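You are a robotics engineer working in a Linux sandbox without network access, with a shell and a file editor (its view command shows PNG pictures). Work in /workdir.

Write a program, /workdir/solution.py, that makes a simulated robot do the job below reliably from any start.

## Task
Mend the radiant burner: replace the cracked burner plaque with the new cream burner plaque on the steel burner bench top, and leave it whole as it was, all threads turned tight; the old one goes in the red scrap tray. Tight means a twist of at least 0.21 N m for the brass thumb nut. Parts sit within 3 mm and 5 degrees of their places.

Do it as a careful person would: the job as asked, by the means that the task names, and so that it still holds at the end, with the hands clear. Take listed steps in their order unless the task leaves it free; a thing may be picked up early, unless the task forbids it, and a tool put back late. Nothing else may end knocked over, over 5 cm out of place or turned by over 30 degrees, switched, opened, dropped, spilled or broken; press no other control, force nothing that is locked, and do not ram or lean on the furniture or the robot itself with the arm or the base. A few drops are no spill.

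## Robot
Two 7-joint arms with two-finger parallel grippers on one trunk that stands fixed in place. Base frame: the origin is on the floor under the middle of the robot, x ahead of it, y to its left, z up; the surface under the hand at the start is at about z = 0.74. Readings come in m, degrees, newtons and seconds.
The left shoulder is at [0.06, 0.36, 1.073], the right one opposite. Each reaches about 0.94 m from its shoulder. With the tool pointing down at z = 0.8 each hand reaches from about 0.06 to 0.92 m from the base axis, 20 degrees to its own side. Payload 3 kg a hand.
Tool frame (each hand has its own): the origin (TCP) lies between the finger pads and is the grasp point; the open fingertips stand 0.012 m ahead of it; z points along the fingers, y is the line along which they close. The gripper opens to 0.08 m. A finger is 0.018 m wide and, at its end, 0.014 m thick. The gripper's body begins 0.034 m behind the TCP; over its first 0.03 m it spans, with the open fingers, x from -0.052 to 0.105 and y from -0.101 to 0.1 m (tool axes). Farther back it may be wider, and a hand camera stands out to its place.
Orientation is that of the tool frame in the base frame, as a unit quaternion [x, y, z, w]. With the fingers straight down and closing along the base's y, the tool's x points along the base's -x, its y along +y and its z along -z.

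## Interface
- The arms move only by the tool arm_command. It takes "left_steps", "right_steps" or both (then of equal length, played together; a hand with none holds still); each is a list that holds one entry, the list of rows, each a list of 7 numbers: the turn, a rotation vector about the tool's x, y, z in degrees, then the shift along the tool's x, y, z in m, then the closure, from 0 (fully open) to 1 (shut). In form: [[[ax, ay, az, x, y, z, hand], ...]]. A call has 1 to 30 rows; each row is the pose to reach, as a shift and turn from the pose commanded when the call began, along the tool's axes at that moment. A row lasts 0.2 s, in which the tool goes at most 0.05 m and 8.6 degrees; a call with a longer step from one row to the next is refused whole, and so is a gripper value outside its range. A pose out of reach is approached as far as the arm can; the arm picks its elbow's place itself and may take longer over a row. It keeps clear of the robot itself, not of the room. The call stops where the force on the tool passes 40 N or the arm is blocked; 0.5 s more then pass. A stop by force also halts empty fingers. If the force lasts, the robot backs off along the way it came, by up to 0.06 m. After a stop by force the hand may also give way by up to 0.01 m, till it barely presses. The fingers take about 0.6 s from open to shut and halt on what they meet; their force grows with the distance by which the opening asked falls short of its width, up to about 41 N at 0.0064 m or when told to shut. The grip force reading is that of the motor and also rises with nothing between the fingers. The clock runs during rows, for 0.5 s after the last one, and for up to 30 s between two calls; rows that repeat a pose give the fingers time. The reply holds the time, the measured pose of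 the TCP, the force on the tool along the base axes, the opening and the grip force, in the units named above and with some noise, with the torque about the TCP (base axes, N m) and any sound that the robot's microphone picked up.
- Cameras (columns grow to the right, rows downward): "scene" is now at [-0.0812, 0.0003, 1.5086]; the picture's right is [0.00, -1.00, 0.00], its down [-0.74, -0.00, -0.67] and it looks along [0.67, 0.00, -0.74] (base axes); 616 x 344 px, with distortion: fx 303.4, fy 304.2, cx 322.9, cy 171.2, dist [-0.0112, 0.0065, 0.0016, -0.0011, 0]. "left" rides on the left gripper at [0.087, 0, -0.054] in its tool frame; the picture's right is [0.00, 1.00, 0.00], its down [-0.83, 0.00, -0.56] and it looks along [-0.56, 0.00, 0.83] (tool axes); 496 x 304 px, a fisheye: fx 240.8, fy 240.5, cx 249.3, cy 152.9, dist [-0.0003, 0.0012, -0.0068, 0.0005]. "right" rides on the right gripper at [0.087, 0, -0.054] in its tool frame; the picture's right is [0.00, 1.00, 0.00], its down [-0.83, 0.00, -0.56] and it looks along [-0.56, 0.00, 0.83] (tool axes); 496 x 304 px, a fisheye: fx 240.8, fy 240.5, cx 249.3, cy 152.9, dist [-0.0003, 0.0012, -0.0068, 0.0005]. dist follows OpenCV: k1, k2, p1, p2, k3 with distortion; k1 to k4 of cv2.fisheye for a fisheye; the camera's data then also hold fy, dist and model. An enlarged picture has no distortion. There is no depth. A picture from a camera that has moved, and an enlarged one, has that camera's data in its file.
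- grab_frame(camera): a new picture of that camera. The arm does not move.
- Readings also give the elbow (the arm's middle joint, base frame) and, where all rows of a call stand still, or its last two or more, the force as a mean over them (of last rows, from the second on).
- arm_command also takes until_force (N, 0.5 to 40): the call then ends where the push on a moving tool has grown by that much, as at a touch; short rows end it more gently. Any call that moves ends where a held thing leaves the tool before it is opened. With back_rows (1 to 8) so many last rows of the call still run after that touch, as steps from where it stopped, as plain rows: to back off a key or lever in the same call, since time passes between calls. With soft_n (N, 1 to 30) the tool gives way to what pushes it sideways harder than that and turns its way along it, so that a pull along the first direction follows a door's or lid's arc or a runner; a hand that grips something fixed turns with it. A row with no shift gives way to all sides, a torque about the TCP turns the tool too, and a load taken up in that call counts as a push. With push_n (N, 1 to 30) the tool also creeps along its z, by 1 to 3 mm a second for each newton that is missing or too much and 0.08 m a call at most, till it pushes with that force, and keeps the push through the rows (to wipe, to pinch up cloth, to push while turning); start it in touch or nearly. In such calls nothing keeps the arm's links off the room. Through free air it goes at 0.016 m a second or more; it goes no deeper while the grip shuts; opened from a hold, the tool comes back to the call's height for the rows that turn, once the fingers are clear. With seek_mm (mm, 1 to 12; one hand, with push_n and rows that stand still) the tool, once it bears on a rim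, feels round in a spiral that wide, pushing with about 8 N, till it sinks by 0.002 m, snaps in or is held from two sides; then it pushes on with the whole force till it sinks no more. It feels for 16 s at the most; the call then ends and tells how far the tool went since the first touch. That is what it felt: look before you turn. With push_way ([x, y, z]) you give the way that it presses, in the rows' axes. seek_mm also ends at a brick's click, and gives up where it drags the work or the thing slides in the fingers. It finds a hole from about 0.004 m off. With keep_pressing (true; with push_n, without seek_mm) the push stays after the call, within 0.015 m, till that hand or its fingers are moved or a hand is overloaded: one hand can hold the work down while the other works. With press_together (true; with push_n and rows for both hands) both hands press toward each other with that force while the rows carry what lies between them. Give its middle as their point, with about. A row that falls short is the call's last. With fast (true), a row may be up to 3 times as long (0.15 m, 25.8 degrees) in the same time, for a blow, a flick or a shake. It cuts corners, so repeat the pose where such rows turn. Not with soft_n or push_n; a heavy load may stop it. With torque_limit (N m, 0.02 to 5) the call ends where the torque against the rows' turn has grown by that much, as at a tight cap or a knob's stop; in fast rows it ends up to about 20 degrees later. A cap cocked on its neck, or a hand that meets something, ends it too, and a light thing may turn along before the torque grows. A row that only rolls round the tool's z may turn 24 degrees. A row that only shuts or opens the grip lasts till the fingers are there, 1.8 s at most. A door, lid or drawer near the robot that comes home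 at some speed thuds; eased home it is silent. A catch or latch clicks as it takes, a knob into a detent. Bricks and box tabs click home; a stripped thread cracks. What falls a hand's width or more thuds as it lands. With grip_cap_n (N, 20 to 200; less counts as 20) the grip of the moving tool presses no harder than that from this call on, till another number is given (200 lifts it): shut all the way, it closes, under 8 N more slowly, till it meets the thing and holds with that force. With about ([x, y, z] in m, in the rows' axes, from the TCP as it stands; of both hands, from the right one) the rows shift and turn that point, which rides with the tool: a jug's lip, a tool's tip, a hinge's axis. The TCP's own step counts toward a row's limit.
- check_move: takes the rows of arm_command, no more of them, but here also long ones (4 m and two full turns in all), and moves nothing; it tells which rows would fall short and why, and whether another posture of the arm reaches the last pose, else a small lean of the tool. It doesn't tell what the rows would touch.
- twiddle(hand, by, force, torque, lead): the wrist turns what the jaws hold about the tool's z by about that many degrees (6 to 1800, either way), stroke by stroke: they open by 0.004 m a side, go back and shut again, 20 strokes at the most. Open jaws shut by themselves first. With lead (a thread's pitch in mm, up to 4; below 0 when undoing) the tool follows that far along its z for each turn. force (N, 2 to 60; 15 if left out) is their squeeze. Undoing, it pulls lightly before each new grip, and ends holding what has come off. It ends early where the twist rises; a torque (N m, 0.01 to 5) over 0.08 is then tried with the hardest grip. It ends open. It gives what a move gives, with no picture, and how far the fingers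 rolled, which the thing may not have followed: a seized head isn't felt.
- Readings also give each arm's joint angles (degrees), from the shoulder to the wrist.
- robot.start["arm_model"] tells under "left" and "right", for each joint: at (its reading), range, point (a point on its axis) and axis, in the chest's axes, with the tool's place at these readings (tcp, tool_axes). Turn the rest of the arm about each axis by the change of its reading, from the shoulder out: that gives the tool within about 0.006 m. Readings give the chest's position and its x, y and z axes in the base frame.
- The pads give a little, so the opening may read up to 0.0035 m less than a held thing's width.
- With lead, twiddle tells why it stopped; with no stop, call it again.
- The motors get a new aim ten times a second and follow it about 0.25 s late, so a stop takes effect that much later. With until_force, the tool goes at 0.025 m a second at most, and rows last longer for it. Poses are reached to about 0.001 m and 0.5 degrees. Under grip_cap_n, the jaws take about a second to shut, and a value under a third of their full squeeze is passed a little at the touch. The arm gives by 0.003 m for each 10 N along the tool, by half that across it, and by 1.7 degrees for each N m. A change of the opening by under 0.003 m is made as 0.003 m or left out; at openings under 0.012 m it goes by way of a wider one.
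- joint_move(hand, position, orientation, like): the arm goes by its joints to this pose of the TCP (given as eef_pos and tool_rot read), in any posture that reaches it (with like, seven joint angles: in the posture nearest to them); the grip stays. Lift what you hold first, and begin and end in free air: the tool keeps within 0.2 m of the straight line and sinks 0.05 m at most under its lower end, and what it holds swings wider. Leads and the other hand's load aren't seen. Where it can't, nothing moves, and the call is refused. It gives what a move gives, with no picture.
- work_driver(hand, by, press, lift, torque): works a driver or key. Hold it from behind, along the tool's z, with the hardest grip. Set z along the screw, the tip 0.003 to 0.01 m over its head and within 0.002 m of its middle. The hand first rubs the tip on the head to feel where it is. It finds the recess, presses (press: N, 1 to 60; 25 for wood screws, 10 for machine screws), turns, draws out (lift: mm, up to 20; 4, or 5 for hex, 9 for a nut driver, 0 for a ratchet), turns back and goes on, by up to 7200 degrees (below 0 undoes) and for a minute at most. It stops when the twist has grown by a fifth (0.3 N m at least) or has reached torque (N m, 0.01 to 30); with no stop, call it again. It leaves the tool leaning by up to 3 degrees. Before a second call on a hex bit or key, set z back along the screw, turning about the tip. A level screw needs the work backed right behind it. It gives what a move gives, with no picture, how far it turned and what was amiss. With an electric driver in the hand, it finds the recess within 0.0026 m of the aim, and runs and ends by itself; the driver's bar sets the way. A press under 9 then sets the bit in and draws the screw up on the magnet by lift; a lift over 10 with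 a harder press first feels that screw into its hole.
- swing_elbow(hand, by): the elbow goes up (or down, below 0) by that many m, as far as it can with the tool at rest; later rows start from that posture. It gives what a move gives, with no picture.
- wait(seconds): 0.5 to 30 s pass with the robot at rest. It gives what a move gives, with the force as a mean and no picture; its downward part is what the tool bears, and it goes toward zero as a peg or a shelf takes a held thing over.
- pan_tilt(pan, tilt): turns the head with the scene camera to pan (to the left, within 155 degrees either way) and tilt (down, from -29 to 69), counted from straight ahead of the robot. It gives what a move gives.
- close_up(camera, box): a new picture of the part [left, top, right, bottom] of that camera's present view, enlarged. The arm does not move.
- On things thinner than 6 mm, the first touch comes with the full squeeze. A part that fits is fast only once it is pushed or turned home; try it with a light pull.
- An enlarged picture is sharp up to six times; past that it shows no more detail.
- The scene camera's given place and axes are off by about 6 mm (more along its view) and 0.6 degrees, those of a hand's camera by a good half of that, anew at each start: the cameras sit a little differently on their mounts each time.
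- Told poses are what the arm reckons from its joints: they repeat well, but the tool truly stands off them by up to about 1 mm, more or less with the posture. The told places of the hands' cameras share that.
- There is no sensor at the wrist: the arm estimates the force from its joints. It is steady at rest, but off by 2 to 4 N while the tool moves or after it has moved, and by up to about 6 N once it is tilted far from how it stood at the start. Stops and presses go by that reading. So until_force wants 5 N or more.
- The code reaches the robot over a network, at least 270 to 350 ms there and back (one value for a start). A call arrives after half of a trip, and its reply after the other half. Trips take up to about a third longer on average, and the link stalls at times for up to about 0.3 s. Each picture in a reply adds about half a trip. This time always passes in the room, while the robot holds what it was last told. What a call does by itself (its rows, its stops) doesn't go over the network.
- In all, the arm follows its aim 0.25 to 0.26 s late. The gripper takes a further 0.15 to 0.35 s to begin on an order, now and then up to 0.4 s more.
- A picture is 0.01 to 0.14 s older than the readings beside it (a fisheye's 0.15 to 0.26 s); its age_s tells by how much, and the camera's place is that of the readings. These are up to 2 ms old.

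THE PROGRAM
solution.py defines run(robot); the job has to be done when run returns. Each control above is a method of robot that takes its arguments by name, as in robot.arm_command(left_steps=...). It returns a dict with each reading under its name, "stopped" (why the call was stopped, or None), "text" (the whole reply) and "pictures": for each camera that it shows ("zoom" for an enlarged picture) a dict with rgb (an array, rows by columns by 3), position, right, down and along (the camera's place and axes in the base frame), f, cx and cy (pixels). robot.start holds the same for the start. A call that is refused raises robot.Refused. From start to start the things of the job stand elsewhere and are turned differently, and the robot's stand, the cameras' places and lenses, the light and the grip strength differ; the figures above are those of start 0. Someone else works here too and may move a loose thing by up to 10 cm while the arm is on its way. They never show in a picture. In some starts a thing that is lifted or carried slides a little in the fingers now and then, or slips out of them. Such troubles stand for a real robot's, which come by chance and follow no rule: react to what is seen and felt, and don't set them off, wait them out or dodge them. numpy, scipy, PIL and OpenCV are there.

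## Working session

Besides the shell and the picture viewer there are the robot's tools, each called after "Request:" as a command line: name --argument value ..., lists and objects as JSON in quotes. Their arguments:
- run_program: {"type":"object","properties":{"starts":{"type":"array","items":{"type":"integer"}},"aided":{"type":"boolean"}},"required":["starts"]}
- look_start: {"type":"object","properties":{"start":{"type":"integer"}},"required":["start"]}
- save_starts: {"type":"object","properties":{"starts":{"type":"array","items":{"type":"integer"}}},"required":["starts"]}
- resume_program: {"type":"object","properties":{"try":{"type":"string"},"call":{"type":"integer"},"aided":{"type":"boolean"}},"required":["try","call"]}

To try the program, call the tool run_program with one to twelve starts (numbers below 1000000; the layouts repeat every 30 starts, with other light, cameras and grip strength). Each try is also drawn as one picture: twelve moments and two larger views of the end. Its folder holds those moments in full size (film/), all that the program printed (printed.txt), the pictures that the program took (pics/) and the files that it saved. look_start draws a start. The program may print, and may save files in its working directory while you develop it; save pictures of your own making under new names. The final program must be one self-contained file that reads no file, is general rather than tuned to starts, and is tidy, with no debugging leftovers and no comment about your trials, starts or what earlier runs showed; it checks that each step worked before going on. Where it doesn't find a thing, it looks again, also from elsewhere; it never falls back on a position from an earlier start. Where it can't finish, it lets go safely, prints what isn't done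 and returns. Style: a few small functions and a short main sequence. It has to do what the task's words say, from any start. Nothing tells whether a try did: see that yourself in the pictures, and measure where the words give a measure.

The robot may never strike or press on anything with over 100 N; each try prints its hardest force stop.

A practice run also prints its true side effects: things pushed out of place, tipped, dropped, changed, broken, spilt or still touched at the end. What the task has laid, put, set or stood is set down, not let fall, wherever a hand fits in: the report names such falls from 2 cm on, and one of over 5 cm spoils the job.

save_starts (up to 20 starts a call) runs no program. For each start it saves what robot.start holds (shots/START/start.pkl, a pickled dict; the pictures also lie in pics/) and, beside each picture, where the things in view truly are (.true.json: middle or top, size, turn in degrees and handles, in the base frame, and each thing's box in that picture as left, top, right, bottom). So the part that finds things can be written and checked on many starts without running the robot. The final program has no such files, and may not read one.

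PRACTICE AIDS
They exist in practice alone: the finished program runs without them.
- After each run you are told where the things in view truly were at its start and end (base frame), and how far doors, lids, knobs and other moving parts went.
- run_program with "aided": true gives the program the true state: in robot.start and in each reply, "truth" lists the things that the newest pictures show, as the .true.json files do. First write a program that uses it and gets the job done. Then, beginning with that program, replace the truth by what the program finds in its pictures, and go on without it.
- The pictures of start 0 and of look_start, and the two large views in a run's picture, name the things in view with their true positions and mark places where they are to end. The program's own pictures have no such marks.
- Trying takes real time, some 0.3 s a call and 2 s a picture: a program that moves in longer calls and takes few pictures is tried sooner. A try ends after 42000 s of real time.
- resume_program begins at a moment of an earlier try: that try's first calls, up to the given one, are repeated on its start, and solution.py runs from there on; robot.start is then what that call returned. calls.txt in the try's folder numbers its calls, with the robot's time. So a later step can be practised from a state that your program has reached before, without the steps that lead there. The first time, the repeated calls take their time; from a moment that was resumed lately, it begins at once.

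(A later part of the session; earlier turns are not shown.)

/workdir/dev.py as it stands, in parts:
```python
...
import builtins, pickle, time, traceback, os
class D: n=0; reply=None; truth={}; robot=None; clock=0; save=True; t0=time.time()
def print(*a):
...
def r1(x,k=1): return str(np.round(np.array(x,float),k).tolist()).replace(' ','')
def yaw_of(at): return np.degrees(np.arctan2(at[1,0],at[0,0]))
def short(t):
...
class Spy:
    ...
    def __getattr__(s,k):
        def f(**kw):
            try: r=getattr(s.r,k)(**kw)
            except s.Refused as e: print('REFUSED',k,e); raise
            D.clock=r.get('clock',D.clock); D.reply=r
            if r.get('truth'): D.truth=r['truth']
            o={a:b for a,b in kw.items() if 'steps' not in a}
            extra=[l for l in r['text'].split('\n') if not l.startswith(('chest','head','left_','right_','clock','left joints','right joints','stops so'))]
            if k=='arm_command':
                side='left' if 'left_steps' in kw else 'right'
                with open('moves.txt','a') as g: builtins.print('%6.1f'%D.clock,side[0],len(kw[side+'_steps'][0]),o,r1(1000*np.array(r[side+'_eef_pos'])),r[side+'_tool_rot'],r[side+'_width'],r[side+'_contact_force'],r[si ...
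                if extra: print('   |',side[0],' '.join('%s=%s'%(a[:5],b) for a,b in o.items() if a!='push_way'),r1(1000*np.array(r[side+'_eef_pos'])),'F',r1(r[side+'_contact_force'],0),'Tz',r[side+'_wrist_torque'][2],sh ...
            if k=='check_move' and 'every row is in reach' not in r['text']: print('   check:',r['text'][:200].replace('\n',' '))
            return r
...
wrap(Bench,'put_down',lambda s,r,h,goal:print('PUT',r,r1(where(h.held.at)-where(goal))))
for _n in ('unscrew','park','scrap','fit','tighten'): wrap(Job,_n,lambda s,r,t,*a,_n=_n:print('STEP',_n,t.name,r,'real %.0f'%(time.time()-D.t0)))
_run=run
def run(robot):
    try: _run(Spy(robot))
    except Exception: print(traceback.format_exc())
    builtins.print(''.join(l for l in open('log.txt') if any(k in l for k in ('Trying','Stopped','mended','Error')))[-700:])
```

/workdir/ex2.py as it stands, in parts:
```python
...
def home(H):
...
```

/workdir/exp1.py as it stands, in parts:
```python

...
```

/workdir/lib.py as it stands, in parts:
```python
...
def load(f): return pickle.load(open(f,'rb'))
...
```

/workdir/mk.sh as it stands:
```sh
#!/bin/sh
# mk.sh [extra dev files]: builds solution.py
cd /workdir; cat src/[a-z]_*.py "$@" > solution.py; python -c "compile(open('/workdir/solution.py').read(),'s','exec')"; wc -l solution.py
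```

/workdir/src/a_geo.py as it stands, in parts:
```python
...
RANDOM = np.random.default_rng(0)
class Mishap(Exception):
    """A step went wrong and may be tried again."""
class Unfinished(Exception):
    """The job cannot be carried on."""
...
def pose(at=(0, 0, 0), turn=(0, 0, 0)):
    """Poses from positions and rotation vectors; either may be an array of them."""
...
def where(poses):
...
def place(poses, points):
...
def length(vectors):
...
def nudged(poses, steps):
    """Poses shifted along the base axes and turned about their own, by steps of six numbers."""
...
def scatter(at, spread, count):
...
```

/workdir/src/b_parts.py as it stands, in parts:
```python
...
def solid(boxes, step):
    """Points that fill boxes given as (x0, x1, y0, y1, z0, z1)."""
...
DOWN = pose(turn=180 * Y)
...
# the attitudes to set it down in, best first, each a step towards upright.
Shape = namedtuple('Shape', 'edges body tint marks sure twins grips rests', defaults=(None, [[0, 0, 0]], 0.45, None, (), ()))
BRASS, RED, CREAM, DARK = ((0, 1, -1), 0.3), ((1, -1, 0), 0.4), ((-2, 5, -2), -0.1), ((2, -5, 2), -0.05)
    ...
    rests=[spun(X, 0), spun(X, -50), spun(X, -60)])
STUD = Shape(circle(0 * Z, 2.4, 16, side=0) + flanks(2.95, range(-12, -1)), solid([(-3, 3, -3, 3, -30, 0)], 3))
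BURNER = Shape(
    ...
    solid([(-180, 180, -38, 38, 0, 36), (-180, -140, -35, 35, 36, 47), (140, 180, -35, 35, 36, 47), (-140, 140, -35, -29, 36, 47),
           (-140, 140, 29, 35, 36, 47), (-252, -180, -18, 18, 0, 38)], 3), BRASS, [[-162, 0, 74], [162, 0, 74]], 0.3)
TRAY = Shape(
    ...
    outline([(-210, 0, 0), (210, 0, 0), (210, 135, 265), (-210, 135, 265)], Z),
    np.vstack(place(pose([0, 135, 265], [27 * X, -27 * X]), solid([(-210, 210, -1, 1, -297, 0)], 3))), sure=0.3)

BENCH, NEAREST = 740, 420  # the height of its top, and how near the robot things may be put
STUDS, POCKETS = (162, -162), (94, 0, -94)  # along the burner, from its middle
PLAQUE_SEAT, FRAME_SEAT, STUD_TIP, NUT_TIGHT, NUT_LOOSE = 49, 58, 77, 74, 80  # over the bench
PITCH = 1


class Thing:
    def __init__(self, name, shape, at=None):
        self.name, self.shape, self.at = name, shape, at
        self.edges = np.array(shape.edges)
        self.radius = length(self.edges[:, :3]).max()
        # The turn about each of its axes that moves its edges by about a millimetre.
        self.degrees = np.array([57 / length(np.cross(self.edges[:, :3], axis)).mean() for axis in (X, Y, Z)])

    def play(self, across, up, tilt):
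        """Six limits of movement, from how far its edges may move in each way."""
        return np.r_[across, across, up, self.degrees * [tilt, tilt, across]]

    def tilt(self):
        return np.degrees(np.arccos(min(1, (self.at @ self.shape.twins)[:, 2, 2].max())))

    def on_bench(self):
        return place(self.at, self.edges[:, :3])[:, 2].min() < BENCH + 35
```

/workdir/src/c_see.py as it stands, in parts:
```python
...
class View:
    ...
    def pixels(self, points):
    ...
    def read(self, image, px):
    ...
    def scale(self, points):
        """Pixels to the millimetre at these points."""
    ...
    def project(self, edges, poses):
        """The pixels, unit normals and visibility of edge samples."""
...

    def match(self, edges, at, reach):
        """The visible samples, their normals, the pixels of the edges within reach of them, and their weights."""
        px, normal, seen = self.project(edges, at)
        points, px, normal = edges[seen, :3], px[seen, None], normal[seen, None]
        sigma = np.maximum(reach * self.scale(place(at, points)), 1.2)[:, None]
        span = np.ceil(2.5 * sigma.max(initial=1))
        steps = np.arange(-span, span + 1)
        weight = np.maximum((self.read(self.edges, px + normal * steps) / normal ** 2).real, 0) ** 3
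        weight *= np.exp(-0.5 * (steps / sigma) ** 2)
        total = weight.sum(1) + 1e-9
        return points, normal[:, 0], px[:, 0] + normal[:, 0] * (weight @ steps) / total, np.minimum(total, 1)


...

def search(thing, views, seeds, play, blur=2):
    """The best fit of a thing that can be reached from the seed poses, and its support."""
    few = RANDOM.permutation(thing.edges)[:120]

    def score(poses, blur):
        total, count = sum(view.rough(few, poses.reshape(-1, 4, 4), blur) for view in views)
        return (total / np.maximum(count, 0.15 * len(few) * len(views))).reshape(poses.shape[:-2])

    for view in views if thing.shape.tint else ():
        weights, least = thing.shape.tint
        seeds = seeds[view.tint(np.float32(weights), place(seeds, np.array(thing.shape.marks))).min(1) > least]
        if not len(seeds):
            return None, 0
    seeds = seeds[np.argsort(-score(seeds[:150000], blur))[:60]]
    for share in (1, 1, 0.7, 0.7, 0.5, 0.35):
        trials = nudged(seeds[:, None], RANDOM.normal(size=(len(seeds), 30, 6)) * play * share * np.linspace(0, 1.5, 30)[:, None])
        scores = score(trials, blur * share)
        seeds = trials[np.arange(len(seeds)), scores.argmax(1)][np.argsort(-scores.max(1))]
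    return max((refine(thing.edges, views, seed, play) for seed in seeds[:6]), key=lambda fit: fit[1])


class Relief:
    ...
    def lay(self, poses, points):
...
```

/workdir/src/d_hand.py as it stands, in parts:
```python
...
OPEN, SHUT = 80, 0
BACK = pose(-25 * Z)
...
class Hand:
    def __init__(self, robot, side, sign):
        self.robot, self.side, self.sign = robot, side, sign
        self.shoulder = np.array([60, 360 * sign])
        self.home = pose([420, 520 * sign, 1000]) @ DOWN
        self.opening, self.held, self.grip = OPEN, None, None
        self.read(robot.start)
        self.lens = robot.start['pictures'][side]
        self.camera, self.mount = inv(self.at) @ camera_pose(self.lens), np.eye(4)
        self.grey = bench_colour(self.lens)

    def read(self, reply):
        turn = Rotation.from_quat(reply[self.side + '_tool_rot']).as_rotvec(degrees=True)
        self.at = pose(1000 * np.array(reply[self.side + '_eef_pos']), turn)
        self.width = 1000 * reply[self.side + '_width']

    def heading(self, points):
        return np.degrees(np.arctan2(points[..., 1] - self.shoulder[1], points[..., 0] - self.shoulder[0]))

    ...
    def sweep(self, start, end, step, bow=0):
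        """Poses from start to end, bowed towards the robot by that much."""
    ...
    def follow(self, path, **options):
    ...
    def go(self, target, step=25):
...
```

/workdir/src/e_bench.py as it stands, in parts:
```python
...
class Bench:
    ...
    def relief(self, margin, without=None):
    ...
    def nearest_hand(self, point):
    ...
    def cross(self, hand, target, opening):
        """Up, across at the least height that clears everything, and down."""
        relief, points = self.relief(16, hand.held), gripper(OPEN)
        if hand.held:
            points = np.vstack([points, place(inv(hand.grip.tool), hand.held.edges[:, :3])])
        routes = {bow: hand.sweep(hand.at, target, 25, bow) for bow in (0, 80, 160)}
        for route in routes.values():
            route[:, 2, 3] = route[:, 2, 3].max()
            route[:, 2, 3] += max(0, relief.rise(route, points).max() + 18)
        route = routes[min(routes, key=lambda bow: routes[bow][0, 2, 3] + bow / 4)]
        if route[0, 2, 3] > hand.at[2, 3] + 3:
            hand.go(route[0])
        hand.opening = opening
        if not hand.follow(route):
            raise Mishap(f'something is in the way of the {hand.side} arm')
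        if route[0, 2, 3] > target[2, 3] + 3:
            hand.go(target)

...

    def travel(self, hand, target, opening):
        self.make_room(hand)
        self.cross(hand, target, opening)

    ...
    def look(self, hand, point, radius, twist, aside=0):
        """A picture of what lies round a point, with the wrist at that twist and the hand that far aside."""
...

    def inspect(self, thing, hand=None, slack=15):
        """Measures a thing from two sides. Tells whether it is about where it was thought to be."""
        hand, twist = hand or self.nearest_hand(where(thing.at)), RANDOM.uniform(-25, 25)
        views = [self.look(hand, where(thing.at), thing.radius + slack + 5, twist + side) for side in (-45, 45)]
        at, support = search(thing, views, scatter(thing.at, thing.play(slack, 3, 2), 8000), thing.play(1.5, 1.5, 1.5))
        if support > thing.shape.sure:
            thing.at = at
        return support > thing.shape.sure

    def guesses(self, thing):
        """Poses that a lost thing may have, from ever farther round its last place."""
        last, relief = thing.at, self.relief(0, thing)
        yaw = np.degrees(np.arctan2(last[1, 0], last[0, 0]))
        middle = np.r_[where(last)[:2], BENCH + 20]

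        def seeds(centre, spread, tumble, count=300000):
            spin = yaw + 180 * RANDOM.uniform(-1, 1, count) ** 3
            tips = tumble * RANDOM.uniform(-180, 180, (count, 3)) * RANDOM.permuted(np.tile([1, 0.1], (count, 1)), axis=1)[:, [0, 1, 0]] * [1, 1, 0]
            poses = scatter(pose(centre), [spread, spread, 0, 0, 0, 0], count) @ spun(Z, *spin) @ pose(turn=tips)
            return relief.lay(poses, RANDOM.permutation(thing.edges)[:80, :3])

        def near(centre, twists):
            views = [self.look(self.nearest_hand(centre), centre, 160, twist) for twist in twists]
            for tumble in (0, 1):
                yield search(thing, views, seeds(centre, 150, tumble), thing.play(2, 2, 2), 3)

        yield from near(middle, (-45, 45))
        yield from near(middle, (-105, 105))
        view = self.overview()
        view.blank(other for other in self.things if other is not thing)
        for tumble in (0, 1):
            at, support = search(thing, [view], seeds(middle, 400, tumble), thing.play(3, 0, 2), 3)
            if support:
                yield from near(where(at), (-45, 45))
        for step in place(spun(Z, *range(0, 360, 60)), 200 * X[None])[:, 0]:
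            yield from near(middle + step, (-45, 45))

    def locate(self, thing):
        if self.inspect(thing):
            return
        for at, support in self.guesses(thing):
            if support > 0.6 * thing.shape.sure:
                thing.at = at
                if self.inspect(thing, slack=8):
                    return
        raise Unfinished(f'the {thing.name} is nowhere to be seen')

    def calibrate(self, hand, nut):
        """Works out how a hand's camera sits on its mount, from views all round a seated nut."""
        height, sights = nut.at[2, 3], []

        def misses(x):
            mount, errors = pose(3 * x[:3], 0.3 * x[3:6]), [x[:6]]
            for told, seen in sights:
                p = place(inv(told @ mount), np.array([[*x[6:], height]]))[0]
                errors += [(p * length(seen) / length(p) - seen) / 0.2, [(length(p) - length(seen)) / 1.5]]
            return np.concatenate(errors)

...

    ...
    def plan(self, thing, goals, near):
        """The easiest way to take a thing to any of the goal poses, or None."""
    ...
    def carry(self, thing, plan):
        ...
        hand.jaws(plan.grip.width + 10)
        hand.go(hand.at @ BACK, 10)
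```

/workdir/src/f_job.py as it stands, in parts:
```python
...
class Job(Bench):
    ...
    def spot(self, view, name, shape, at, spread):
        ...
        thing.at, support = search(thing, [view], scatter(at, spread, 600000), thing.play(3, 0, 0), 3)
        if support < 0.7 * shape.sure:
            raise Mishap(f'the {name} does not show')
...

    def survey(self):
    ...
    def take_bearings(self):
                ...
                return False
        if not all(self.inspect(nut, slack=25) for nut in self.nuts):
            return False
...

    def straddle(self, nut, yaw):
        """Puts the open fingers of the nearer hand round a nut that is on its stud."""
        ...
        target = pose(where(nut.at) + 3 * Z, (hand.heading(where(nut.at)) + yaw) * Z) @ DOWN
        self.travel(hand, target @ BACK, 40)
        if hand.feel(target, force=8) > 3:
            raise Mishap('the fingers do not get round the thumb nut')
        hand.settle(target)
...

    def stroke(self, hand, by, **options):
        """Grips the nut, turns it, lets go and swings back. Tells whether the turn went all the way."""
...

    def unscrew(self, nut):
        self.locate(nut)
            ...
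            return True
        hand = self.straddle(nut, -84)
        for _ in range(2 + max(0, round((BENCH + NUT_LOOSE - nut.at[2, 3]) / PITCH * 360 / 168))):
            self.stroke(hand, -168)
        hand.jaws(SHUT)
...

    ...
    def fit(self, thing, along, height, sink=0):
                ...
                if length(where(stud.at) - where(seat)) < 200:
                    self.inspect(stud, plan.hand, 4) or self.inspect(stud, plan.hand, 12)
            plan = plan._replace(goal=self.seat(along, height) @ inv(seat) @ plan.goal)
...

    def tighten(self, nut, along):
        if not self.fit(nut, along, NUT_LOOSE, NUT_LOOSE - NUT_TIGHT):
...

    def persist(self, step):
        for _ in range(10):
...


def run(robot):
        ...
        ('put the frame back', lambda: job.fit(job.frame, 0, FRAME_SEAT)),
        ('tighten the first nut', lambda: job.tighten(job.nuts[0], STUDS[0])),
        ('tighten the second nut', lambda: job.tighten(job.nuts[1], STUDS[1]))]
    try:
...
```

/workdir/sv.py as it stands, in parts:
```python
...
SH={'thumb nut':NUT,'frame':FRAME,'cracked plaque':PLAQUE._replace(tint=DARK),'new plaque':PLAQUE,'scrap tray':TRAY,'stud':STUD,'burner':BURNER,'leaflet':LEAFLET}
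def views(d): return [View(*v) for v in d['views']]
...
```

Request:
run_program --starts '[69,71,63]' --aided true

```text
start 69: the program crashed; ended at 285 s after 161 calls; force stops 0; side effects: rb nut1 is still touched; picture: runs/020_start69/film.png
truly, at the start (base frame, m): cream burner plaque middle [0.725, 0.134, 0.789], turned -90.0 degrees; cream burner plaque middle [0.725, 0.04, 0.789], turned -90.0 degrees; cream burner plaque middle [0.604, 0.145, 0.749], turned -154.0 degrees; plaque clamp frame middle [0.725, 0.04, 0.813], turned -90.0 degrees; brass thumb nut middle [0.725, 0.202, 0.811], turned -90.0 degrees; brass thumb nut middle [0.725, -0.122, 0.811], turned -90.0 degrees; cracked burner plaque middle [0.725, -0.054, 0.789], turned -90.0 degrees; red scrap tray top [0.771, -0.29, 0.744], turned -113.0 degrees; red scrap tray middle [0.771, -0.29, 0.756], turned -113.0 degrees
truly, at the end (base frame, m): cream burner plaque middle [0.725, 0.134, 0.789], turned -90.0 degrees; cream burner plaque middle [0.725, 0.04, 0.789], turned -90.0 degrees; cream burner plaque middle [0.604, 0.145, 0.749], turned -154.0 degrees; plaque clamp frame middle [0.725, 0.04, 0.814], turned -90.0 degrees; brass thumb nut middle [0.725, 0.202, 0.811], turned 78.0 degrees; brass thumb nut middle [0.725, -0.122, 0.811], turned -89.0 degrees; cracked burner plaque middle [0.726, -0.054, 0.789], turned -90.0 degrees; red scrap tray top [0.771, -0.29, 0.744], turned -113.0 degrees; radiant burner body middle [0.725, 0.076, 0.778], turned -90.0 degrees; red scrap tray middle [0.771, -0.29, 0.756], turned -113.0 degrees; leaflet middle [0.955, 0.139, 0.873], turned -93.0 degrees
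loosened (78.0, 0.811, [0.798, 0.829])
loosened (78.0, 0.811, [0.798, 0.829])
Traceback (most recent call last):
  File "solution.py", line 945, in run
    for nut,tag in zip(job.nuts,'AB'): ramp(nut,tag+str(k))
                                       ~~~~^^^^^^^^^^^^^^^^
  File "solution.py", line 940, in ramp
    builtins.print(tag,hand.side[0],'F',D.reply[hand.side+'_finger_force'],' '.join(out),s,'sound' if 'sound' in D.reply['text'] else '')
                                        ~~~~~~~^^^^^^^^^^^^^^^^^^^^^^^^^^^
KeyError: 'right_finger_force'

start 71: the program crashed; ended at 240 s after 145 calls; force stops 0; side effects: rb nut1 is still touched; picture: runs/020_start71/film.png
truly, at the start (base frame, m): cream burner plaque middle [0.675, 0.284, 0.789], turned -90.0 degrees; cream burner plaque middle [0.675, 0.19, 0.789], turned -90.0 degrees; cream burner plaque middle [0.526, 0.26, 0.749], turned -28.0 degrees; plaque clamp frame middle [0.675, 0.19, 0.813], turned -90.0 degrees; brass thumb nut middle [0.675, 0.352, 0.811], turned -90.0 degrees; brass thumb nut middle [0.675, 0.028, 0.811], turned -90.0 degrees; cracked burner plaque middle [0.675, 0.096, 0.789], turned -90.0 degrees; red scrap tray top [0.593, -0.134, 0.744], turned 18.0 degrees; red scrap tray middle [0.593, -0.134, 0.756], turned 18.0 degrees; radiant burner body middle [0.675, 0.226, 0.778], turned -90.0 degrees
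truly, at the end (base frame, m): cream burner plaque middle [0.675, 0.284, 0.789], turned -90.0 degrees; cream burner plaque middle [0.675, 0.19, 0.789], turned -90.0 degrees; cream burner plaque middle [0.526, 0.26, 0.749], turned -28.0 degrees; plaque clamp frame middle [0.675, 0.19, 0.814], turned -90.0 degrees; brass thumb nut middle [0.675, 0.352, 0.811], turned 77.0 degrees; brass thumb nut middle [0.675, 0.028, 0.811], turned -96.0 degrees; cracked burner plaque middle [0.675, 0.096, 0.789], turned -90.0 degrees; red scrap tray top [0.593, -0.134, 0.744], turned 18.0 degrees; radiant burner body middle [0.675, 0.226, 0.778], turned -90.0 degrees; red scrap tray middle [0.593, -0.134, 0.756], turned 18.0 degrees; leaflet middle [0.896, 0.299, 0.873], turned -86.0 degrees
loosened (72.0, 0.811, [0.798, 0.829])
loosened (77.0, 0.811, [0.798, 0.829])
Traceback (most recent call last):
  File "solution.py", line 945, in run
    for nut,tag in zip(job.nuts,'AB'): ramp(nut,tag+str(k))
                                       ~~~~^^^^^^^^^^^^^^^^
  File "solution.py", line 940, in ramp
    builtins.print(tag,hand.side[0],'F',D.reply[hand.side+'_finger_force'],' '.join(out),s,'sound' if 'sound' in D.reply['text'] else '')
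                                        ~~~~~~~^^^^^^^^^^^^^^^^^^^^^^^^^^^
KeyError: 'left_finger_force'

start 63: the program crashed; ended at 272 s after 156 calls; force stops 0; side effects: rb nut1 is still touched; picture: runs/020_start63/film.png
truly, at the start (base frame, m): cream burner plaque middle [0.625, 0.134, 0.789], turned -90.0 degrees; cream burner plaque middle [0.625, 0.04, 0.789], turned -90.0 degrees; cream burner plaque middle [0.445, 0.088, 0.749], turned 123.0 degrees; plaque clamp frame middle [0.625, 0.04, 0.813], turned -90.0 degrees; brass thumb nut middle [0.625, 0.202, 0.811], turned -90.0 degrees; brass thumb nut middle [0.625, -0.122, 0.811], turned -90.0 degrees; cracked burner plaque middle [0.625, -0.054, 0.789], turned -90.0 degrees; red scrap tray top [0.653, -0.309, 0.744], turned -98.0 degrees; red scrap tray middle [0.653, -0.309, 0.756], turned -98.0 degrees; radiant burner body middle [0.625, 0.076, 0.778], turned -90.0 degrees; leaflet middle [0.876, -0.069, 0.873], turned -82.0 degrees
truly, at the end (base frame, m): cream burner plaque middle [0.626, 0.134, 0.789], turned -90.0 degrees; cream burner plaque middle [0.626, 0.04, 0.789], turned -90.0 degrees; cream burner plaque middle [0.445, 0.088, 0.749], turned 123.0 degrees; plaque clamp frame middle [0.626, 0.04, 0.814], turned -90.0 degrees; brass thumb nut middle [0.626, 0.202, 0.811], turned 81.0 degrees; brass thumb nut middle [0.625, -0.122, 0.811], turned -89.0 degrees; cracked burner plaque middle [0.626, -0.054, 0.789], turned -90.0 degrees; red scrap tray top [0.653, -0.309, 0.744], turned -98.0 degrees; radiant burner body middle [0.626, 0.076, 0.778], turned -90.0 degrees; red scrap tray middle [0.653, -0.309, 0.756], turned -98.0 degrees; leaflet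 middle [0.876, -0.069, 0.873], turned -82.0 degrees
loosened (78.0, 0.811, [0.798, 0.829])
loosened (81.0, 0.811, [0.798, 0.829])
Traceback (most recent call last):
  File "solution.py", line 945, in run
    for nut,tag in zip(job.nuts,'AB'): ramp(nut,tag+str(k))
                                       ~~~~^^^^^^^^^^^^^^^^
  File "solution.py", line 940, in ramp
    builtins.print(tag,hand.side[0],'F',D.reply[hand.side+'_finger_force'],' '.join(out),s,'sound' if 'sound' in D.reply['text'] else '')
                                        ~~~~~~~^^^^^^^^^^^^^^^^^^^^^^^^^^^
KeyError: 'right_finger_force'
```

```bash
cd /workdir && sed -i "s/'F',D.reply\[hand.side+'_finger_force'\]/[v for k,v in D.reply.items() if k.startswith(hand.side) and 'force' in k and 'contact' not in k]/" exp1.py && ./mk.sh dev.py exp1.py
```

```text
945 solution.py
```

Request:
run_program --starts '[69,71]' --aided true

```text
start 69: the program ran to its end; ended at 637 s after 409 calls; force stops 0; side effects: none; picture: runs/021_start69/film.png
truly, at the start (base frame, m): cream burner plaque middle [0.725, 0.134, 0.789], turned -90.0 degrees; cream burner plaque middle [0.725, 0.04, 0.789], turned -90.0 degrees; cream burner plaque middle [0.604, 0.145, 0.749], turned -154.0 degrees; plaque clamp frame middle [0.725, 0.04, 0.813], turned -90.0 degrees; brass thumb nut middle [0.725, 0.202, 0.811], turned -90.0 degrees; brass thumb nut middle [0.725, -0.122, 0.811], turned -90.0 degrees; cracked burner plaque middle [0.725, -0.054, 0.789], turned -90.0 degrees; red scrap tray top [0.771, -0.29, 0.744], turned -113.0 degrees; red scrap tray middle [0.771, -0.29, 0.756], turned -113.0 degrees
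truly, at the end (base frame, m): cream burner plaque middle [0.726, 0.134, 0.789], turned -90.0 degrees; cream burner plaque middle [0.726, 0.04, 0.789], turned -90.0 degrees; cream burner plaque middle [0.604, 0.145, 0.749], turned -154.0 degrees; plaque clamp frame middle [0.726, 0.04, 0.813], turned -90.0 degrees; brass thumb nut middle [0.726, 0.202, 0.811], turned -156.0 degrees; brass thumb nut middle [0.725, -0.122, 0.811], turned 174.0 degrees; cracked burner plaque middle [0.726, -0.054, 0.789], turned -90.0 degrees; red scrap tray top [0.771, -0.29, 0.744], turned -113.0 degrees; radiant burner body middle [0.725, 0.076, 0.778], turned -90.0 degrees; leaflet middle [0.955, 0.139, 0.873], turned -93.0 degrees
loosened (78.0, 0.811, [0.798, 0.829])
loosened (78.0, 0.811, [0.798, 0.829])
A0 r [] 14/13:0.05 28/28:0.16 42/42:-0.02 56/56:0.13 70/70:0.00 84/84:0.15 98/97:0.10 112/111:0.02 126/125:-0.04 140/139:-0.03 154/153:0.03 168/167:-0.04 (-89.0, 0.811, [0.798, 0.829]) 
B0 l [] 14/13:-0.09 28/28:-0.03 42/41:-0.03 56/55:-0.14 70/68:-0.06 84/81:-0.01 98/93:-0.12 112/107:-0.17 126/120:-0.06 140/134:0.00 154/148:-0.02 168/161:-0.06 (-83.0, 0.811, [0.798, 0.829]) 
A1 r [] 14/14:0.02 28/28:0.13 42/42:0.19 56/56:-0.01 70/70:0.48 84/84:0.39 98/94:0.07 112/94:-0.19 126/95:0.17 140/95:0.00 154/95:0.10 168/96:0.04 (175.0, 0.811, [0.798, 0.829]) 
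B1 l [] 14/14:0.08 28/27:0.06 42/31:-0.15 56/36:0.26 69/49:0.02 83/62:0.43 98/69:-0.02 112/69:-0.17 126/69:0.16 140/69:-0.03 153/70:-0.12 168/70:-0.18 (-153.0, 0.811, [0.798, 0.829]) 
A2 r [] 13/0:0.12 28/0:-0.10 41/0:0.07 56/0:-0.07 69/0:0.56 84/0:-0.30 97/1:0.01 112/1:-0.18 126/1:0.31 140/1:-0.15 154/1:-0.27 168/2:0.17 (173.0, 0.811, [0.798, 0.829]) 
B2 l [] 14/0:0.17 28/0:-0.08 42/1:0.12 56/0:-0.09 70/1:0.03 84/1:-0.10 98/1:0.08 112/1:-0.21 126/2:0.43 140/2:-0.28 154/2:0.16 168/3:-0.04 (-156.0, 0.811, [0.798, 0.829])

start 71: the program ran to its end; ended at 566 s after 390 calls; force stops 0; side effects: none; picture: runs/021_start71/film.png
truly, at the start (base frame, m): cream burner plaque middle [0.675, 0.284, 0.789], turned -90.0 degrees; cream burner plaque middle [0.675, 0.19, 0.789], turned -90.0 degrees; cream burner plaque middle [0.526, 0.26, 0.749], turned -28.0 degrees; plaque clamp frame middle [0.675, 0.19, 0.813], turned -90.0 degrees; brass thumb nut middle [0.675, 0.352, 0.811], turned -90.0 degrees; brass thumb nut middle [0.675, 0.028, 0.811], turned -90.0 degrees; cracked burner plaque middle [0.675, 0.096, 0.789], turned -90.0 degrees; red scrap tray top [0.593, -0.134, 0.744], turned 18.0 degrees; red scrap tray middle [0.593, -0.134, 0.756], turned 18.0 degrees; radiant burner body middle [0.675, 0.226, 0.778], turned -90.0 degrees
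truly, at the end (base frame, m): cream burner plaque middle [0.676, 0.284, 0.789], turned -90.0 degrees; cream burner plaque middle [0.676, 0.19, 0.789], turned -90.0 degrees; cream burner plaque middle [0.526, 0.26, 0.749], turned -28.0 degrees; plaque clamp frame middle [0.676, 0.19, 0.813], turned -90.0 degrees; brass thumb nut middle [0.676, 0.352, 0.811], turned -156.0 degrees; brass thumb nut middle [0.675, 0.028, 0.811], turned 175.0 degrees; cracked burner plaque middle [0.676, 0.096, 0.789], turned -90.0 degrees; red scrap tray top [0.593, -0.134, 0.744], turned 18.0 degrees; radiant burner body middle [0.675, 0.226, 0.778], turned -90.0 degrees; leaflet middle [0.896, 0.299, 0.873], turned -86.0 degrees
loosened (73.0, 0.811, [0.798, 0.829])
loosened (78.0, 0.811, [0.798, 0.829])
A0 l [] 14/14:0.16 28/28:0.11 42/43:-0.06 56/57:0.10 70/71:0.00 84/85:0.08 98/99:0.14 112/113:-0.06 126/127:0.06 140/141:0.04 154/156:0.00 168/169:0.22 (-96.0, 0.811, [0.798, 0.829]) 
B0 l [] 14/14:0.10 28/29:0.01 42/43:0.04 56/57:0.17 70/71:0.06 84/84:-0.15 98/99:-0.04 112/113:0.01 126/127:0.07 140/141:0.09 154/156:0.16 168/169:0.32 (-91.0, 0.811, [0.798, 0.829]) 
A1 l [] 14/14:0.16 28/28:0.13 42/41:0.04 56/54:0.01 70/54:-0.17 84/64:0.19 98/77:0.18 112/85:0.28 126/85:0.22 140/86:0.18 154/86:-0.03 168/86:0.34 (177.0, 0.811, [0.798, 0.829]) 
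B1 l [] 14/5:-0.09 28/18:0.20 42/31:0.25 56/44:0.27 69/57:0.34 84/61:0.22 98/61:-0.06 111/62:0.16 126/62:0.15 140/62:0.20 154/62:0.00 168/63:0.08 (-154.0, 0.811, [0.798, 0.829]) 
A2 l [] 14/0:-0.12 28/1:-0.08 43/1:-0.21 56/1:0.00 71/0:-0.04 84/1:0.28 99/0:-0.17 112/1:0.43 126/1:-0.19 140/1:0.37 154/1:0.34 168/2:0.31 (175.0, 0.811, [0.798, 0.829]) 
B2 l [] 14/0:0.25 28/0:0.28 42/0:0.04 56/1:-0.03 70/0:0.06 84/1:0.33 99/0:-0.21 112/1:0.08 126/1:-0.19 140/1:0.27 154/1:0.07 168/2:0.43 (-156.0, 0.811, [0.798, 0.829])
```

```bash
cd /workdir && python - <<'E'
def sub(p,*pairs):
    s=open(p).read()
    for a,b in pairs:
        assert s.count(a)==1,(p,a,s.count(a))
        s=s.replace(a,b)
    open(p,'w').write(s)
def between(p,a,b,new):
    s=open(p).read(); i=s.index(a); j=s.index(b,i) if b else len(s); open(p,'w').write(s[:i]+new+s[j:])
open('ed.py','w').write('''def sub(p,*pairs):
    s=open(p).read()
    for a,b in pairs:
        assert s.count(a)==1,(p,a,s.count(a))
        s=s.replace(a,b)
    open(p,'w').write(s)
def between(p,a,b,new):
    s=open(p).read(); i=s.index(a); j=s.index(b,i) if b else len(s); open(p,'w').write(s[:i]+new+s[j:])
''')
between('src/c_see.py','    def match(','def search(','''    def across(self, edges, at, reach):
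        """The visible samples, their pixels and normals, and the edges on a short line across each of them."""
        px, normal, seen = self.project(edges, at)
        points, px, normal = edges[seen, :3], px[seen], normal[seen]
        sigma = np.maximum(reach * self.scale(place(at, points)), 1.2)[:, None]
        span = np.ceil(2.5 * sigma.max(initial=1))
        steps = np.arange(-span, span + 1)
        found = self.read(self.edges, px[:, None] + np.outer(normal, steps)) / normal[:, None] ** 2
        return points, px, normal, steps, found, np.exp(-0.5 * (steps / sigma) ** 2)

    def match(self, edges, at, reach):
        """The visible samples, their normals, the pixels of the edges within reach of them, and their weights."""
        points, px, normal, steps, found, nearness = self.across(edges, at, reach)
        weight = np.maximum(found.real, 0) ** 3 * nearness
        total = weight.sum(1) + 1e-9
        return points, normal, px + normal * (weight @ steps) / total, np.minimum(total, 1)

    def support(self, edges, at):
        """The share of the samples that lie on an edge, among those of the direction that does worst."""
        _, _, normal, _, found, nearness = self.across(edges, at, 0.4)
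        hits = np.clip(2 * ((found.real - abs(found.imag)) * nearness).max(1), 0, 1)
        directions = np.cos(np.angle(normal) - np.radians(range(0, 180, 15))[:, None]) ** 8
        return (directions @ hits / (directions.sum(1) + 3)).min()


def refine(edges, views, start, play):
    """Pulls a pose onto the pictures' edges. Returns it with its support."""
    step = np.zeros(6)
    for reach in np.repeat([1.3, 0.8, 0.5, 0.4], 4):
        poses = nudged(start, (step + 0.01 * np.eye(7, 6, -1)) * play)
        errors, weights = [], []
        for view in views:
            points, normal, target, weight = view.match(edges, poses[0], reach)
            errors.append(((view.pixels(place(poses, points)) - target) / normal).real)
            weights.append(weight)
        error, weight = np.hstack(errors), np.hstack(weights)
        slope = (error[1:] - error[0]) / 0.01
        step -= np.linalg.solve(slope * weight @ slope.T + 10 * np.eye(6), slope * weight @ error[0] + 10 * step)
    at = nudged(start, step * play)
    return at, np.mean([view.support(edges, at) for view in views])


''')
E
cat > t7.py <<'E'
from sv import *
import re,collections
rows=collections.defaultdict(list)
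for run in sorted(glob.glob('runs/019_*')):
    for l in open(run+'/log.txt'):
        m=re.search(r' S(\d+) (spot|calibrate|inspect) (.*?) (\d\.\d\d) ',l)
        if m and (m[2]!='inspect' or m[3]=='stud'):
            d=load(run+'/s%s.pkl'%m[1]); t=Thing(d['name'],SH[d['name']])
            rows[(m[2],m[3])].append((d['s'],np.mean([v.support(t.edges,d['at']) for v in views(d)])))
for k in rows:
    r=np.array(rows[k]); print(k,len(r),np.round(np.percentile(r,[0,10,50,100],axis=0).T,2).tolist())
E
python t7.py; cat t2.py | head -30
```

```text
('spot', 'burner') 12 [[0.29, 0.33, 0.39, 0.44], [0.19, 0.2, 0.28, 0.35]]
('spot', 'leaflet') 12 [[0.31, 0.45, 0.56, 0.73], [0.34, 0.52, 0.75, 0.83]]
('spot', 'scrap tray') 12 [[0.42, 0.48, 0.56, 0.72], [0.36, 0.36, 0.44, 0.57]]
('spot', 'new plaque') 12 [[0.32, 0.4, 0.46, 0.5], [0.16, 0.2, 0.29, 0.45]]
('calibrate', 'thumb nut') 216 [[0.46, 0.54, 0.66, 0.8], [0.44, 0.52, 0.6, 0.72]]
('inspect', 'stud') 38 [[0.46, 0.53, 0.7, 0.76], [0.21, 0.29, 0.37, 0.5]]
from lib import *
ims=[]
for run in sorted(glob.glob('runs/016_*')):
    d=load(run+'/d002_scenez.pkl'); v=View(d['pic'],bench_colour(d['pic'])); out=[run[-2:]]; pairs=[]
    bc=truth(d,'frame')[0]
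    for name,shape,z,key in (('burner',BURNER,0,'frame'),('tray',TRAY,0,'tray'),('new',PLAQUE,9,'cream'),('leaflet',LEAFLET,0,None)):
        th=Thing(name,shape); t0=time.time()
        seeds=scatter(pose([600,0,BENCH+z]),[350,480,0,0,0,180],600000) if key else scatter(pose(where(B)+130*X,-90*Z),[100,200,0,0,0,25],60000)
        at,s=search(th,[v],seeds,th.play(3,0,0),3); pairs.append((th.edges,at))
        if name=='burner': B=at
        if key:
            ts=[t for t in d['truth'] if key in t['name'] and (key!='cream' or t['centre'][2]<0.76)][0]; c=1000*np.array(ts.get('centre',ts.get('top')))
            out.append('%s %.2f %s %.1f %.1fs|'%(name,s,(where(at)-c)[:2].round(),(yaw_of(at)-ts['yaw']+90)%180-90 if name!='burner' else yaw_of(at),time.time()-t0))
        else:
            a2,s2=refine(th.edges,[v],at,[5,5,0,3,0,1])
            out.append('%s %.2f %s %.0f -> %.2f lean %.1f'%(name,s,(where(at)-where(B))[:2].round(),yaw_of(at),s2,turn_of(inv(at)@a2)[0]))
    print(*out,flush=True); ims.append(draw(d['pic'],v,pairs,run[-2:]))
mont(ims[:8],'/tmp/m.png',2,924)
```

```bash
cd /workdir && python - <<'E'
from ed import *
sub('src/b_parts.py',("defaults=(None, [[0, 0, 0]], 0.45, None, (), ())","defaults=(None, [[0, 0, 0]], 0.28, None, (), ())"),
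("solid([(-3, 3, -3, 3, -30, 0)], 3))","solid([(-3, 3, -3, 3, -30, 0)], 3), sure=0.17)"),
("[[-162, 0, 74], [162, 0, 74]], 0.3)","[[-162, 0, 74], [162, 0, 74]])"),
(", 3))), sure=0.3)",", 3))))"),
("PITCH = 1\n","PITCH, STROKE = 1, 168  # of the threads; the turn that the wrist makes in one go\n"))
sub('src/d_hand.py',
("""        self.width = 1000 * reply[self.side + '_width']
""","""        self.width = 1000 * reply[self.side + '_width']
        self.joints = reply[self.side + '_joint angles']
"""),
("        self.home = pose([420, 520 * sign, 1000]) @ DOWN\n","        self.home = pose([440, 500 * sign, 1000]) @ DOWN\n"),
("""    def heading(self""","""    def cramped(self):
        \"\"\"Tells whether the elbow has wandered aside, which would soon bring a joint to its end.\"\"\"
        return abs(self.joints[2]) > 35

    def straighten(self):
        \"\"\"Brings the elbow back up. The hand has to be empty and at home.\"\"\"
        turn = Rotation.from_matrix(self.home[:3, :3]).as_quat()
        self.read(self.robot.joint_move(hand=self.side, position=(where(self.home) / 1000).tolist(),
                                        orientation=turn.tolist(), like=[-20, -20, 0, 150, 0, 50, -20]))

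    def heading(self"""))
between('src/e_bench.py',"        if route[0, 2, 3] > hand.at[2, 3] + 3:","    def travel(",'''        clear = route[0, 2, 3] < hand.at[2, 3] + 3 or hand.follow(hand.sweep(hand.at, route[0], 25))
        hand.opening = opening
        clear = clear and hand.follow(route)
        if not clear or route[0, 2, 3] > target[2, 3] + 3 and not hand.follow(hand.sweep(hand.at, target, 25)):
            raise Mishap(f'something is in the way of the {hand.side} arm')

    def make_room(self, working=None):
        """Sends home every empty hand but the working one, and that too if its arm is cramped."""
        for hand in self.hands:
            if not hand.held and (hand is not working or hand.cramped()):
                if length(where(hand.at) - where(hand.home)) > 10:
                    self.cross(hand, hand.home, OPEN)
                if abs(hand.joints[2]) > 10:
                    hand.straighten()

''')
between('src/e_bench.py',"    def inspect(","    def guesses(",'''    def inspect(self, thing, guess, slack, hand=None):
        """Measures a thing from two sides. Tells whether it is about where it was guessed to be."""
        hand, twist = hand or self.nearest_hand(where(guess)), RANDOM.uniform(-25, 25)
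        views = [self.look(hand, where(guess), thing.radius + slack + 5, twist + side) for side in (-45, 45)]
        at, support = search(thing, views, scatter(guess, thing.play(slack, 3, 2), 8000), thing.play(1.5, 1.5, 1.5))
        if support > thing.shape.sure:
            thing.at = at
        return support > thing.shape.sure

''')
sub('src/e_bench.py',
("""            return relief.lay(poses, RANDOM.permutation(thing.edges)[:80, :3])
""","""            poses = relief.lay(poses, RANDOM.permutation(thing.edges)[:80, :3])
            return poses[poses[:, 2, 3] < BENCH + 120]
"""))
between('src/e_bench.py',"    def locate(","    def calibrate(",'''    def locate(self, thing):
        if self.inspect(thing, thing.at, 15):
            return
        for guess, support in self.guesses(thing):
            if support > 0.4 * thing.shape.sure and self.inspect(thing, guess, 8):
                return
        raise Unfinished(f'the {thing.name} is nowhere to be seen')

''')
sub('src/f_job.py',("if support < 0.7 * shape.sure:","if support < 0.35 * shape.sure:"),
("self.inspect(nut, slack=25)","self.inspect(nut, nut.at, 25)"),
("self.inspect(stud, plan.hand, 4) or self.inspect(stud, plan.hand, 12)","self.inspect(stud, stud.at, 4, plan.hand) or self.inspect(stud, stud.at, 12, plan.hand)"),
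("        self.travel(hand, target @ BACK, 40)\n","        self.travel(hand, target @ BACK, 40)\n        hand.go(target @ BACK)\n"),
("self.straddle(nut, -84)","self.straddle(nut, -STROKE / 2)"),("/ PITCH * 360 / 168))):\n            self.stroke(hand, -168)","/ PITCH * 360 / STROKE))):\n            self.stroke(hand, -STROKE)"),
("""        ('tighten the first nut', lambda: job.tighten(job.nuts[0], STUDS[0])),
        ('tighten the second nut', lambda: job.tighten(job.nuts[1], STUDS[1]))]""",
"""        ('screw the first nut on', lambda: job.run_down(job.nuts[0], STUDS[0])),
        ('screw the second nut on', lambda: job.run_down(job.nuts[1], STUDS[1])),
        ('tighten the first nut', lambda: job.tighten(job.nuts[0])),
        ('tighten the second nut', lambda: job.tighten(job.nuts[1]))]"""))
between('src/f_job.py',"    def tighten(","    def persist(",'''    def run_down(self, nut, along):
        """Screws a nut on nearly to the frame. Tightened alone, it would tip the frame up at the other end."""
        if not self.fit(nut, along, NUT_LOOSE, NUT_LOOSE - NUT_TIGHT):
            return False
        gap = min(nut.at[2, 3] - BENCH, NUT_LOOSE) - NUT_TIGHT
        if gap < 2:
            return True
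        hand = self.straddle(nut, STROKE / 2)
        for _ in range(int((gap - 0.3) / PITCH * 360 / STROKE)):
            self.stroke(hand, STROKE, torque_limit=TWIST)
        self.leave(hand, nut)
        return False

    def tighten(self, nut):
        self.locate(nut)
        hand, stops = self.straddle(nut, 40), 0
        for _ in range(20):
            stops = 0 if self.stroke(hand, 80, torque_limit=TWIST) else stops + 1
            if stops == 4:
                break
        self.leave(hand, nut)
        return stops == 4 and self.inspect(nut, nut.at, 5) and nut.at[2, 3] < BENCH + NUT_TIGHT + 2

''')
sub('src/f_job.py',("""        hand.go(hand.at @ BACK, 10)
        nut.at = pose([*where(nut.at)[:2], start[2, 3] - 3])
""","""        self.leave(hand, nut)
"""),
("    def unscrew(","""    def leave(self, hand, nut):
        nut.at = pose([*where(nut.at)[:2], hand.at[2, 3] - 3])
        hand.go(hand.at @ BACK, 10)

    def unscrew("""))
sub('src/b_parts.py',("\n\n\nclass Thing","\nTWIST = 0.4  # N m; the 0.21 of a tight nut, and what the wrist's own friction may add to the reading\n\n\nclass Thing"))
sub('dev.py',("('unscrew','park','scrap','fit','tighten')","('unscrew','park','scrap','fit','run_down','tighten')"),
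("            if k=='check_move'","            if k=='joint_move': print('   JM',kw['hand'][0],r1(D.q.get(kw['hand'],0),0),'->',r1(r[kw['hand']+'_joint angles'],0),short(' / '.join(extra)))\n            D.q={h:r[h+'_joint angles'] for h in ('left','right')} if 'left_joint angles' in r else D.q\n            if k=='check_move'"),
("class D: n=0;","class D: n=0; q={};"),
("[-700:])","[-200:])"))
E
cat > t8.py <<'E'
from sv import *
for run in sorted(glob.glob('runs/019_*')):
    out=[]
    ds=[load(run+'/s%03d.pkl'%k) for k in (1,2,3,4)]
    class J(Job):
        def __init__(s): s.pans=iter([0])
        def overview(s,p): return views(ds[0])[0]
    j=J(); _s=search; sup=[]
    import lib
    def sr(*a,**k):
        r=_s(*a,**k); sup.append(round(float(r[1]),2)); return r
    lib.search=sr; j.survey(); lib.search=_s
    print(run[-2:],sup,[(round(float(length(where(t.at)-where(d['at']))),1),round((yaw_of(t.at)-yaw_of(d['at'])+90)%180-90)) for t,d in zip((j.burner,j.things[-3],j.tray,j.new),ds)])
E
python t8.py; ./mk.sh dev.py
```

```text
60 [0.29, 0.64, 0.52, 0.2] [(1.4, 0), (1.4, 0), (0.0, 0), (2.9, 2)]
61 [0.27, 0.8, 0.58, 0.38] [(4.0, 0), (0.6, 0), (0.9, 0), (0.8, -1)]
62 [0.33, 0.73, 0.36, 0.46] [(0.2, 0), (0.1, 0), (0.1, 0), (0.7, 3)]
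63 [0.37, 0.81, 0.44, 0.31] [(0.3, 1), (2.1, -1), (0.5, 0), (0.2, 1)]
64 [0.22, 0.54, 0.44, 0.39] [(0.7, 0), (1.1, 0), (0.0, 0), (1.9, 0)]
65 [0.31, 0.82, 0.45, 0.21] [(3.1, 1), (1.5, -1), (0.5, 0), (1.4, -2)]
66 [0.37, 0.62, 0.56, 0.26] [(0.4, 0), (0.7, 0), (1.0, 1), (0.2, 0)]
67 [0.29, 0.71, 0.36, 0.27] [(0.5, 0), (3.5, -2), (2.4, 0), (0.6, 0)]
68 [0.28, 0.6, 0.49, 0.42] [(2.6, 0), (0.2, 0), (0.4, 0), (2.4, -3)]
69 [0.3, 0.75, 0.39, 0.33] [(0.6, 0), (0.1, 0), (0.3, 1), (1.6, 1)]
70 [0.18, 0.27, 0.47, 0.16] [(2.9, 0), (7.3, 2), (3.3, 0), (0.4, 0)]
71 [0.32, 0.71, 0.54, 0.24] [(0.6, 1), (21.1, 4), (0.1, 0), (0.2, 0)]
971 solution.py
```

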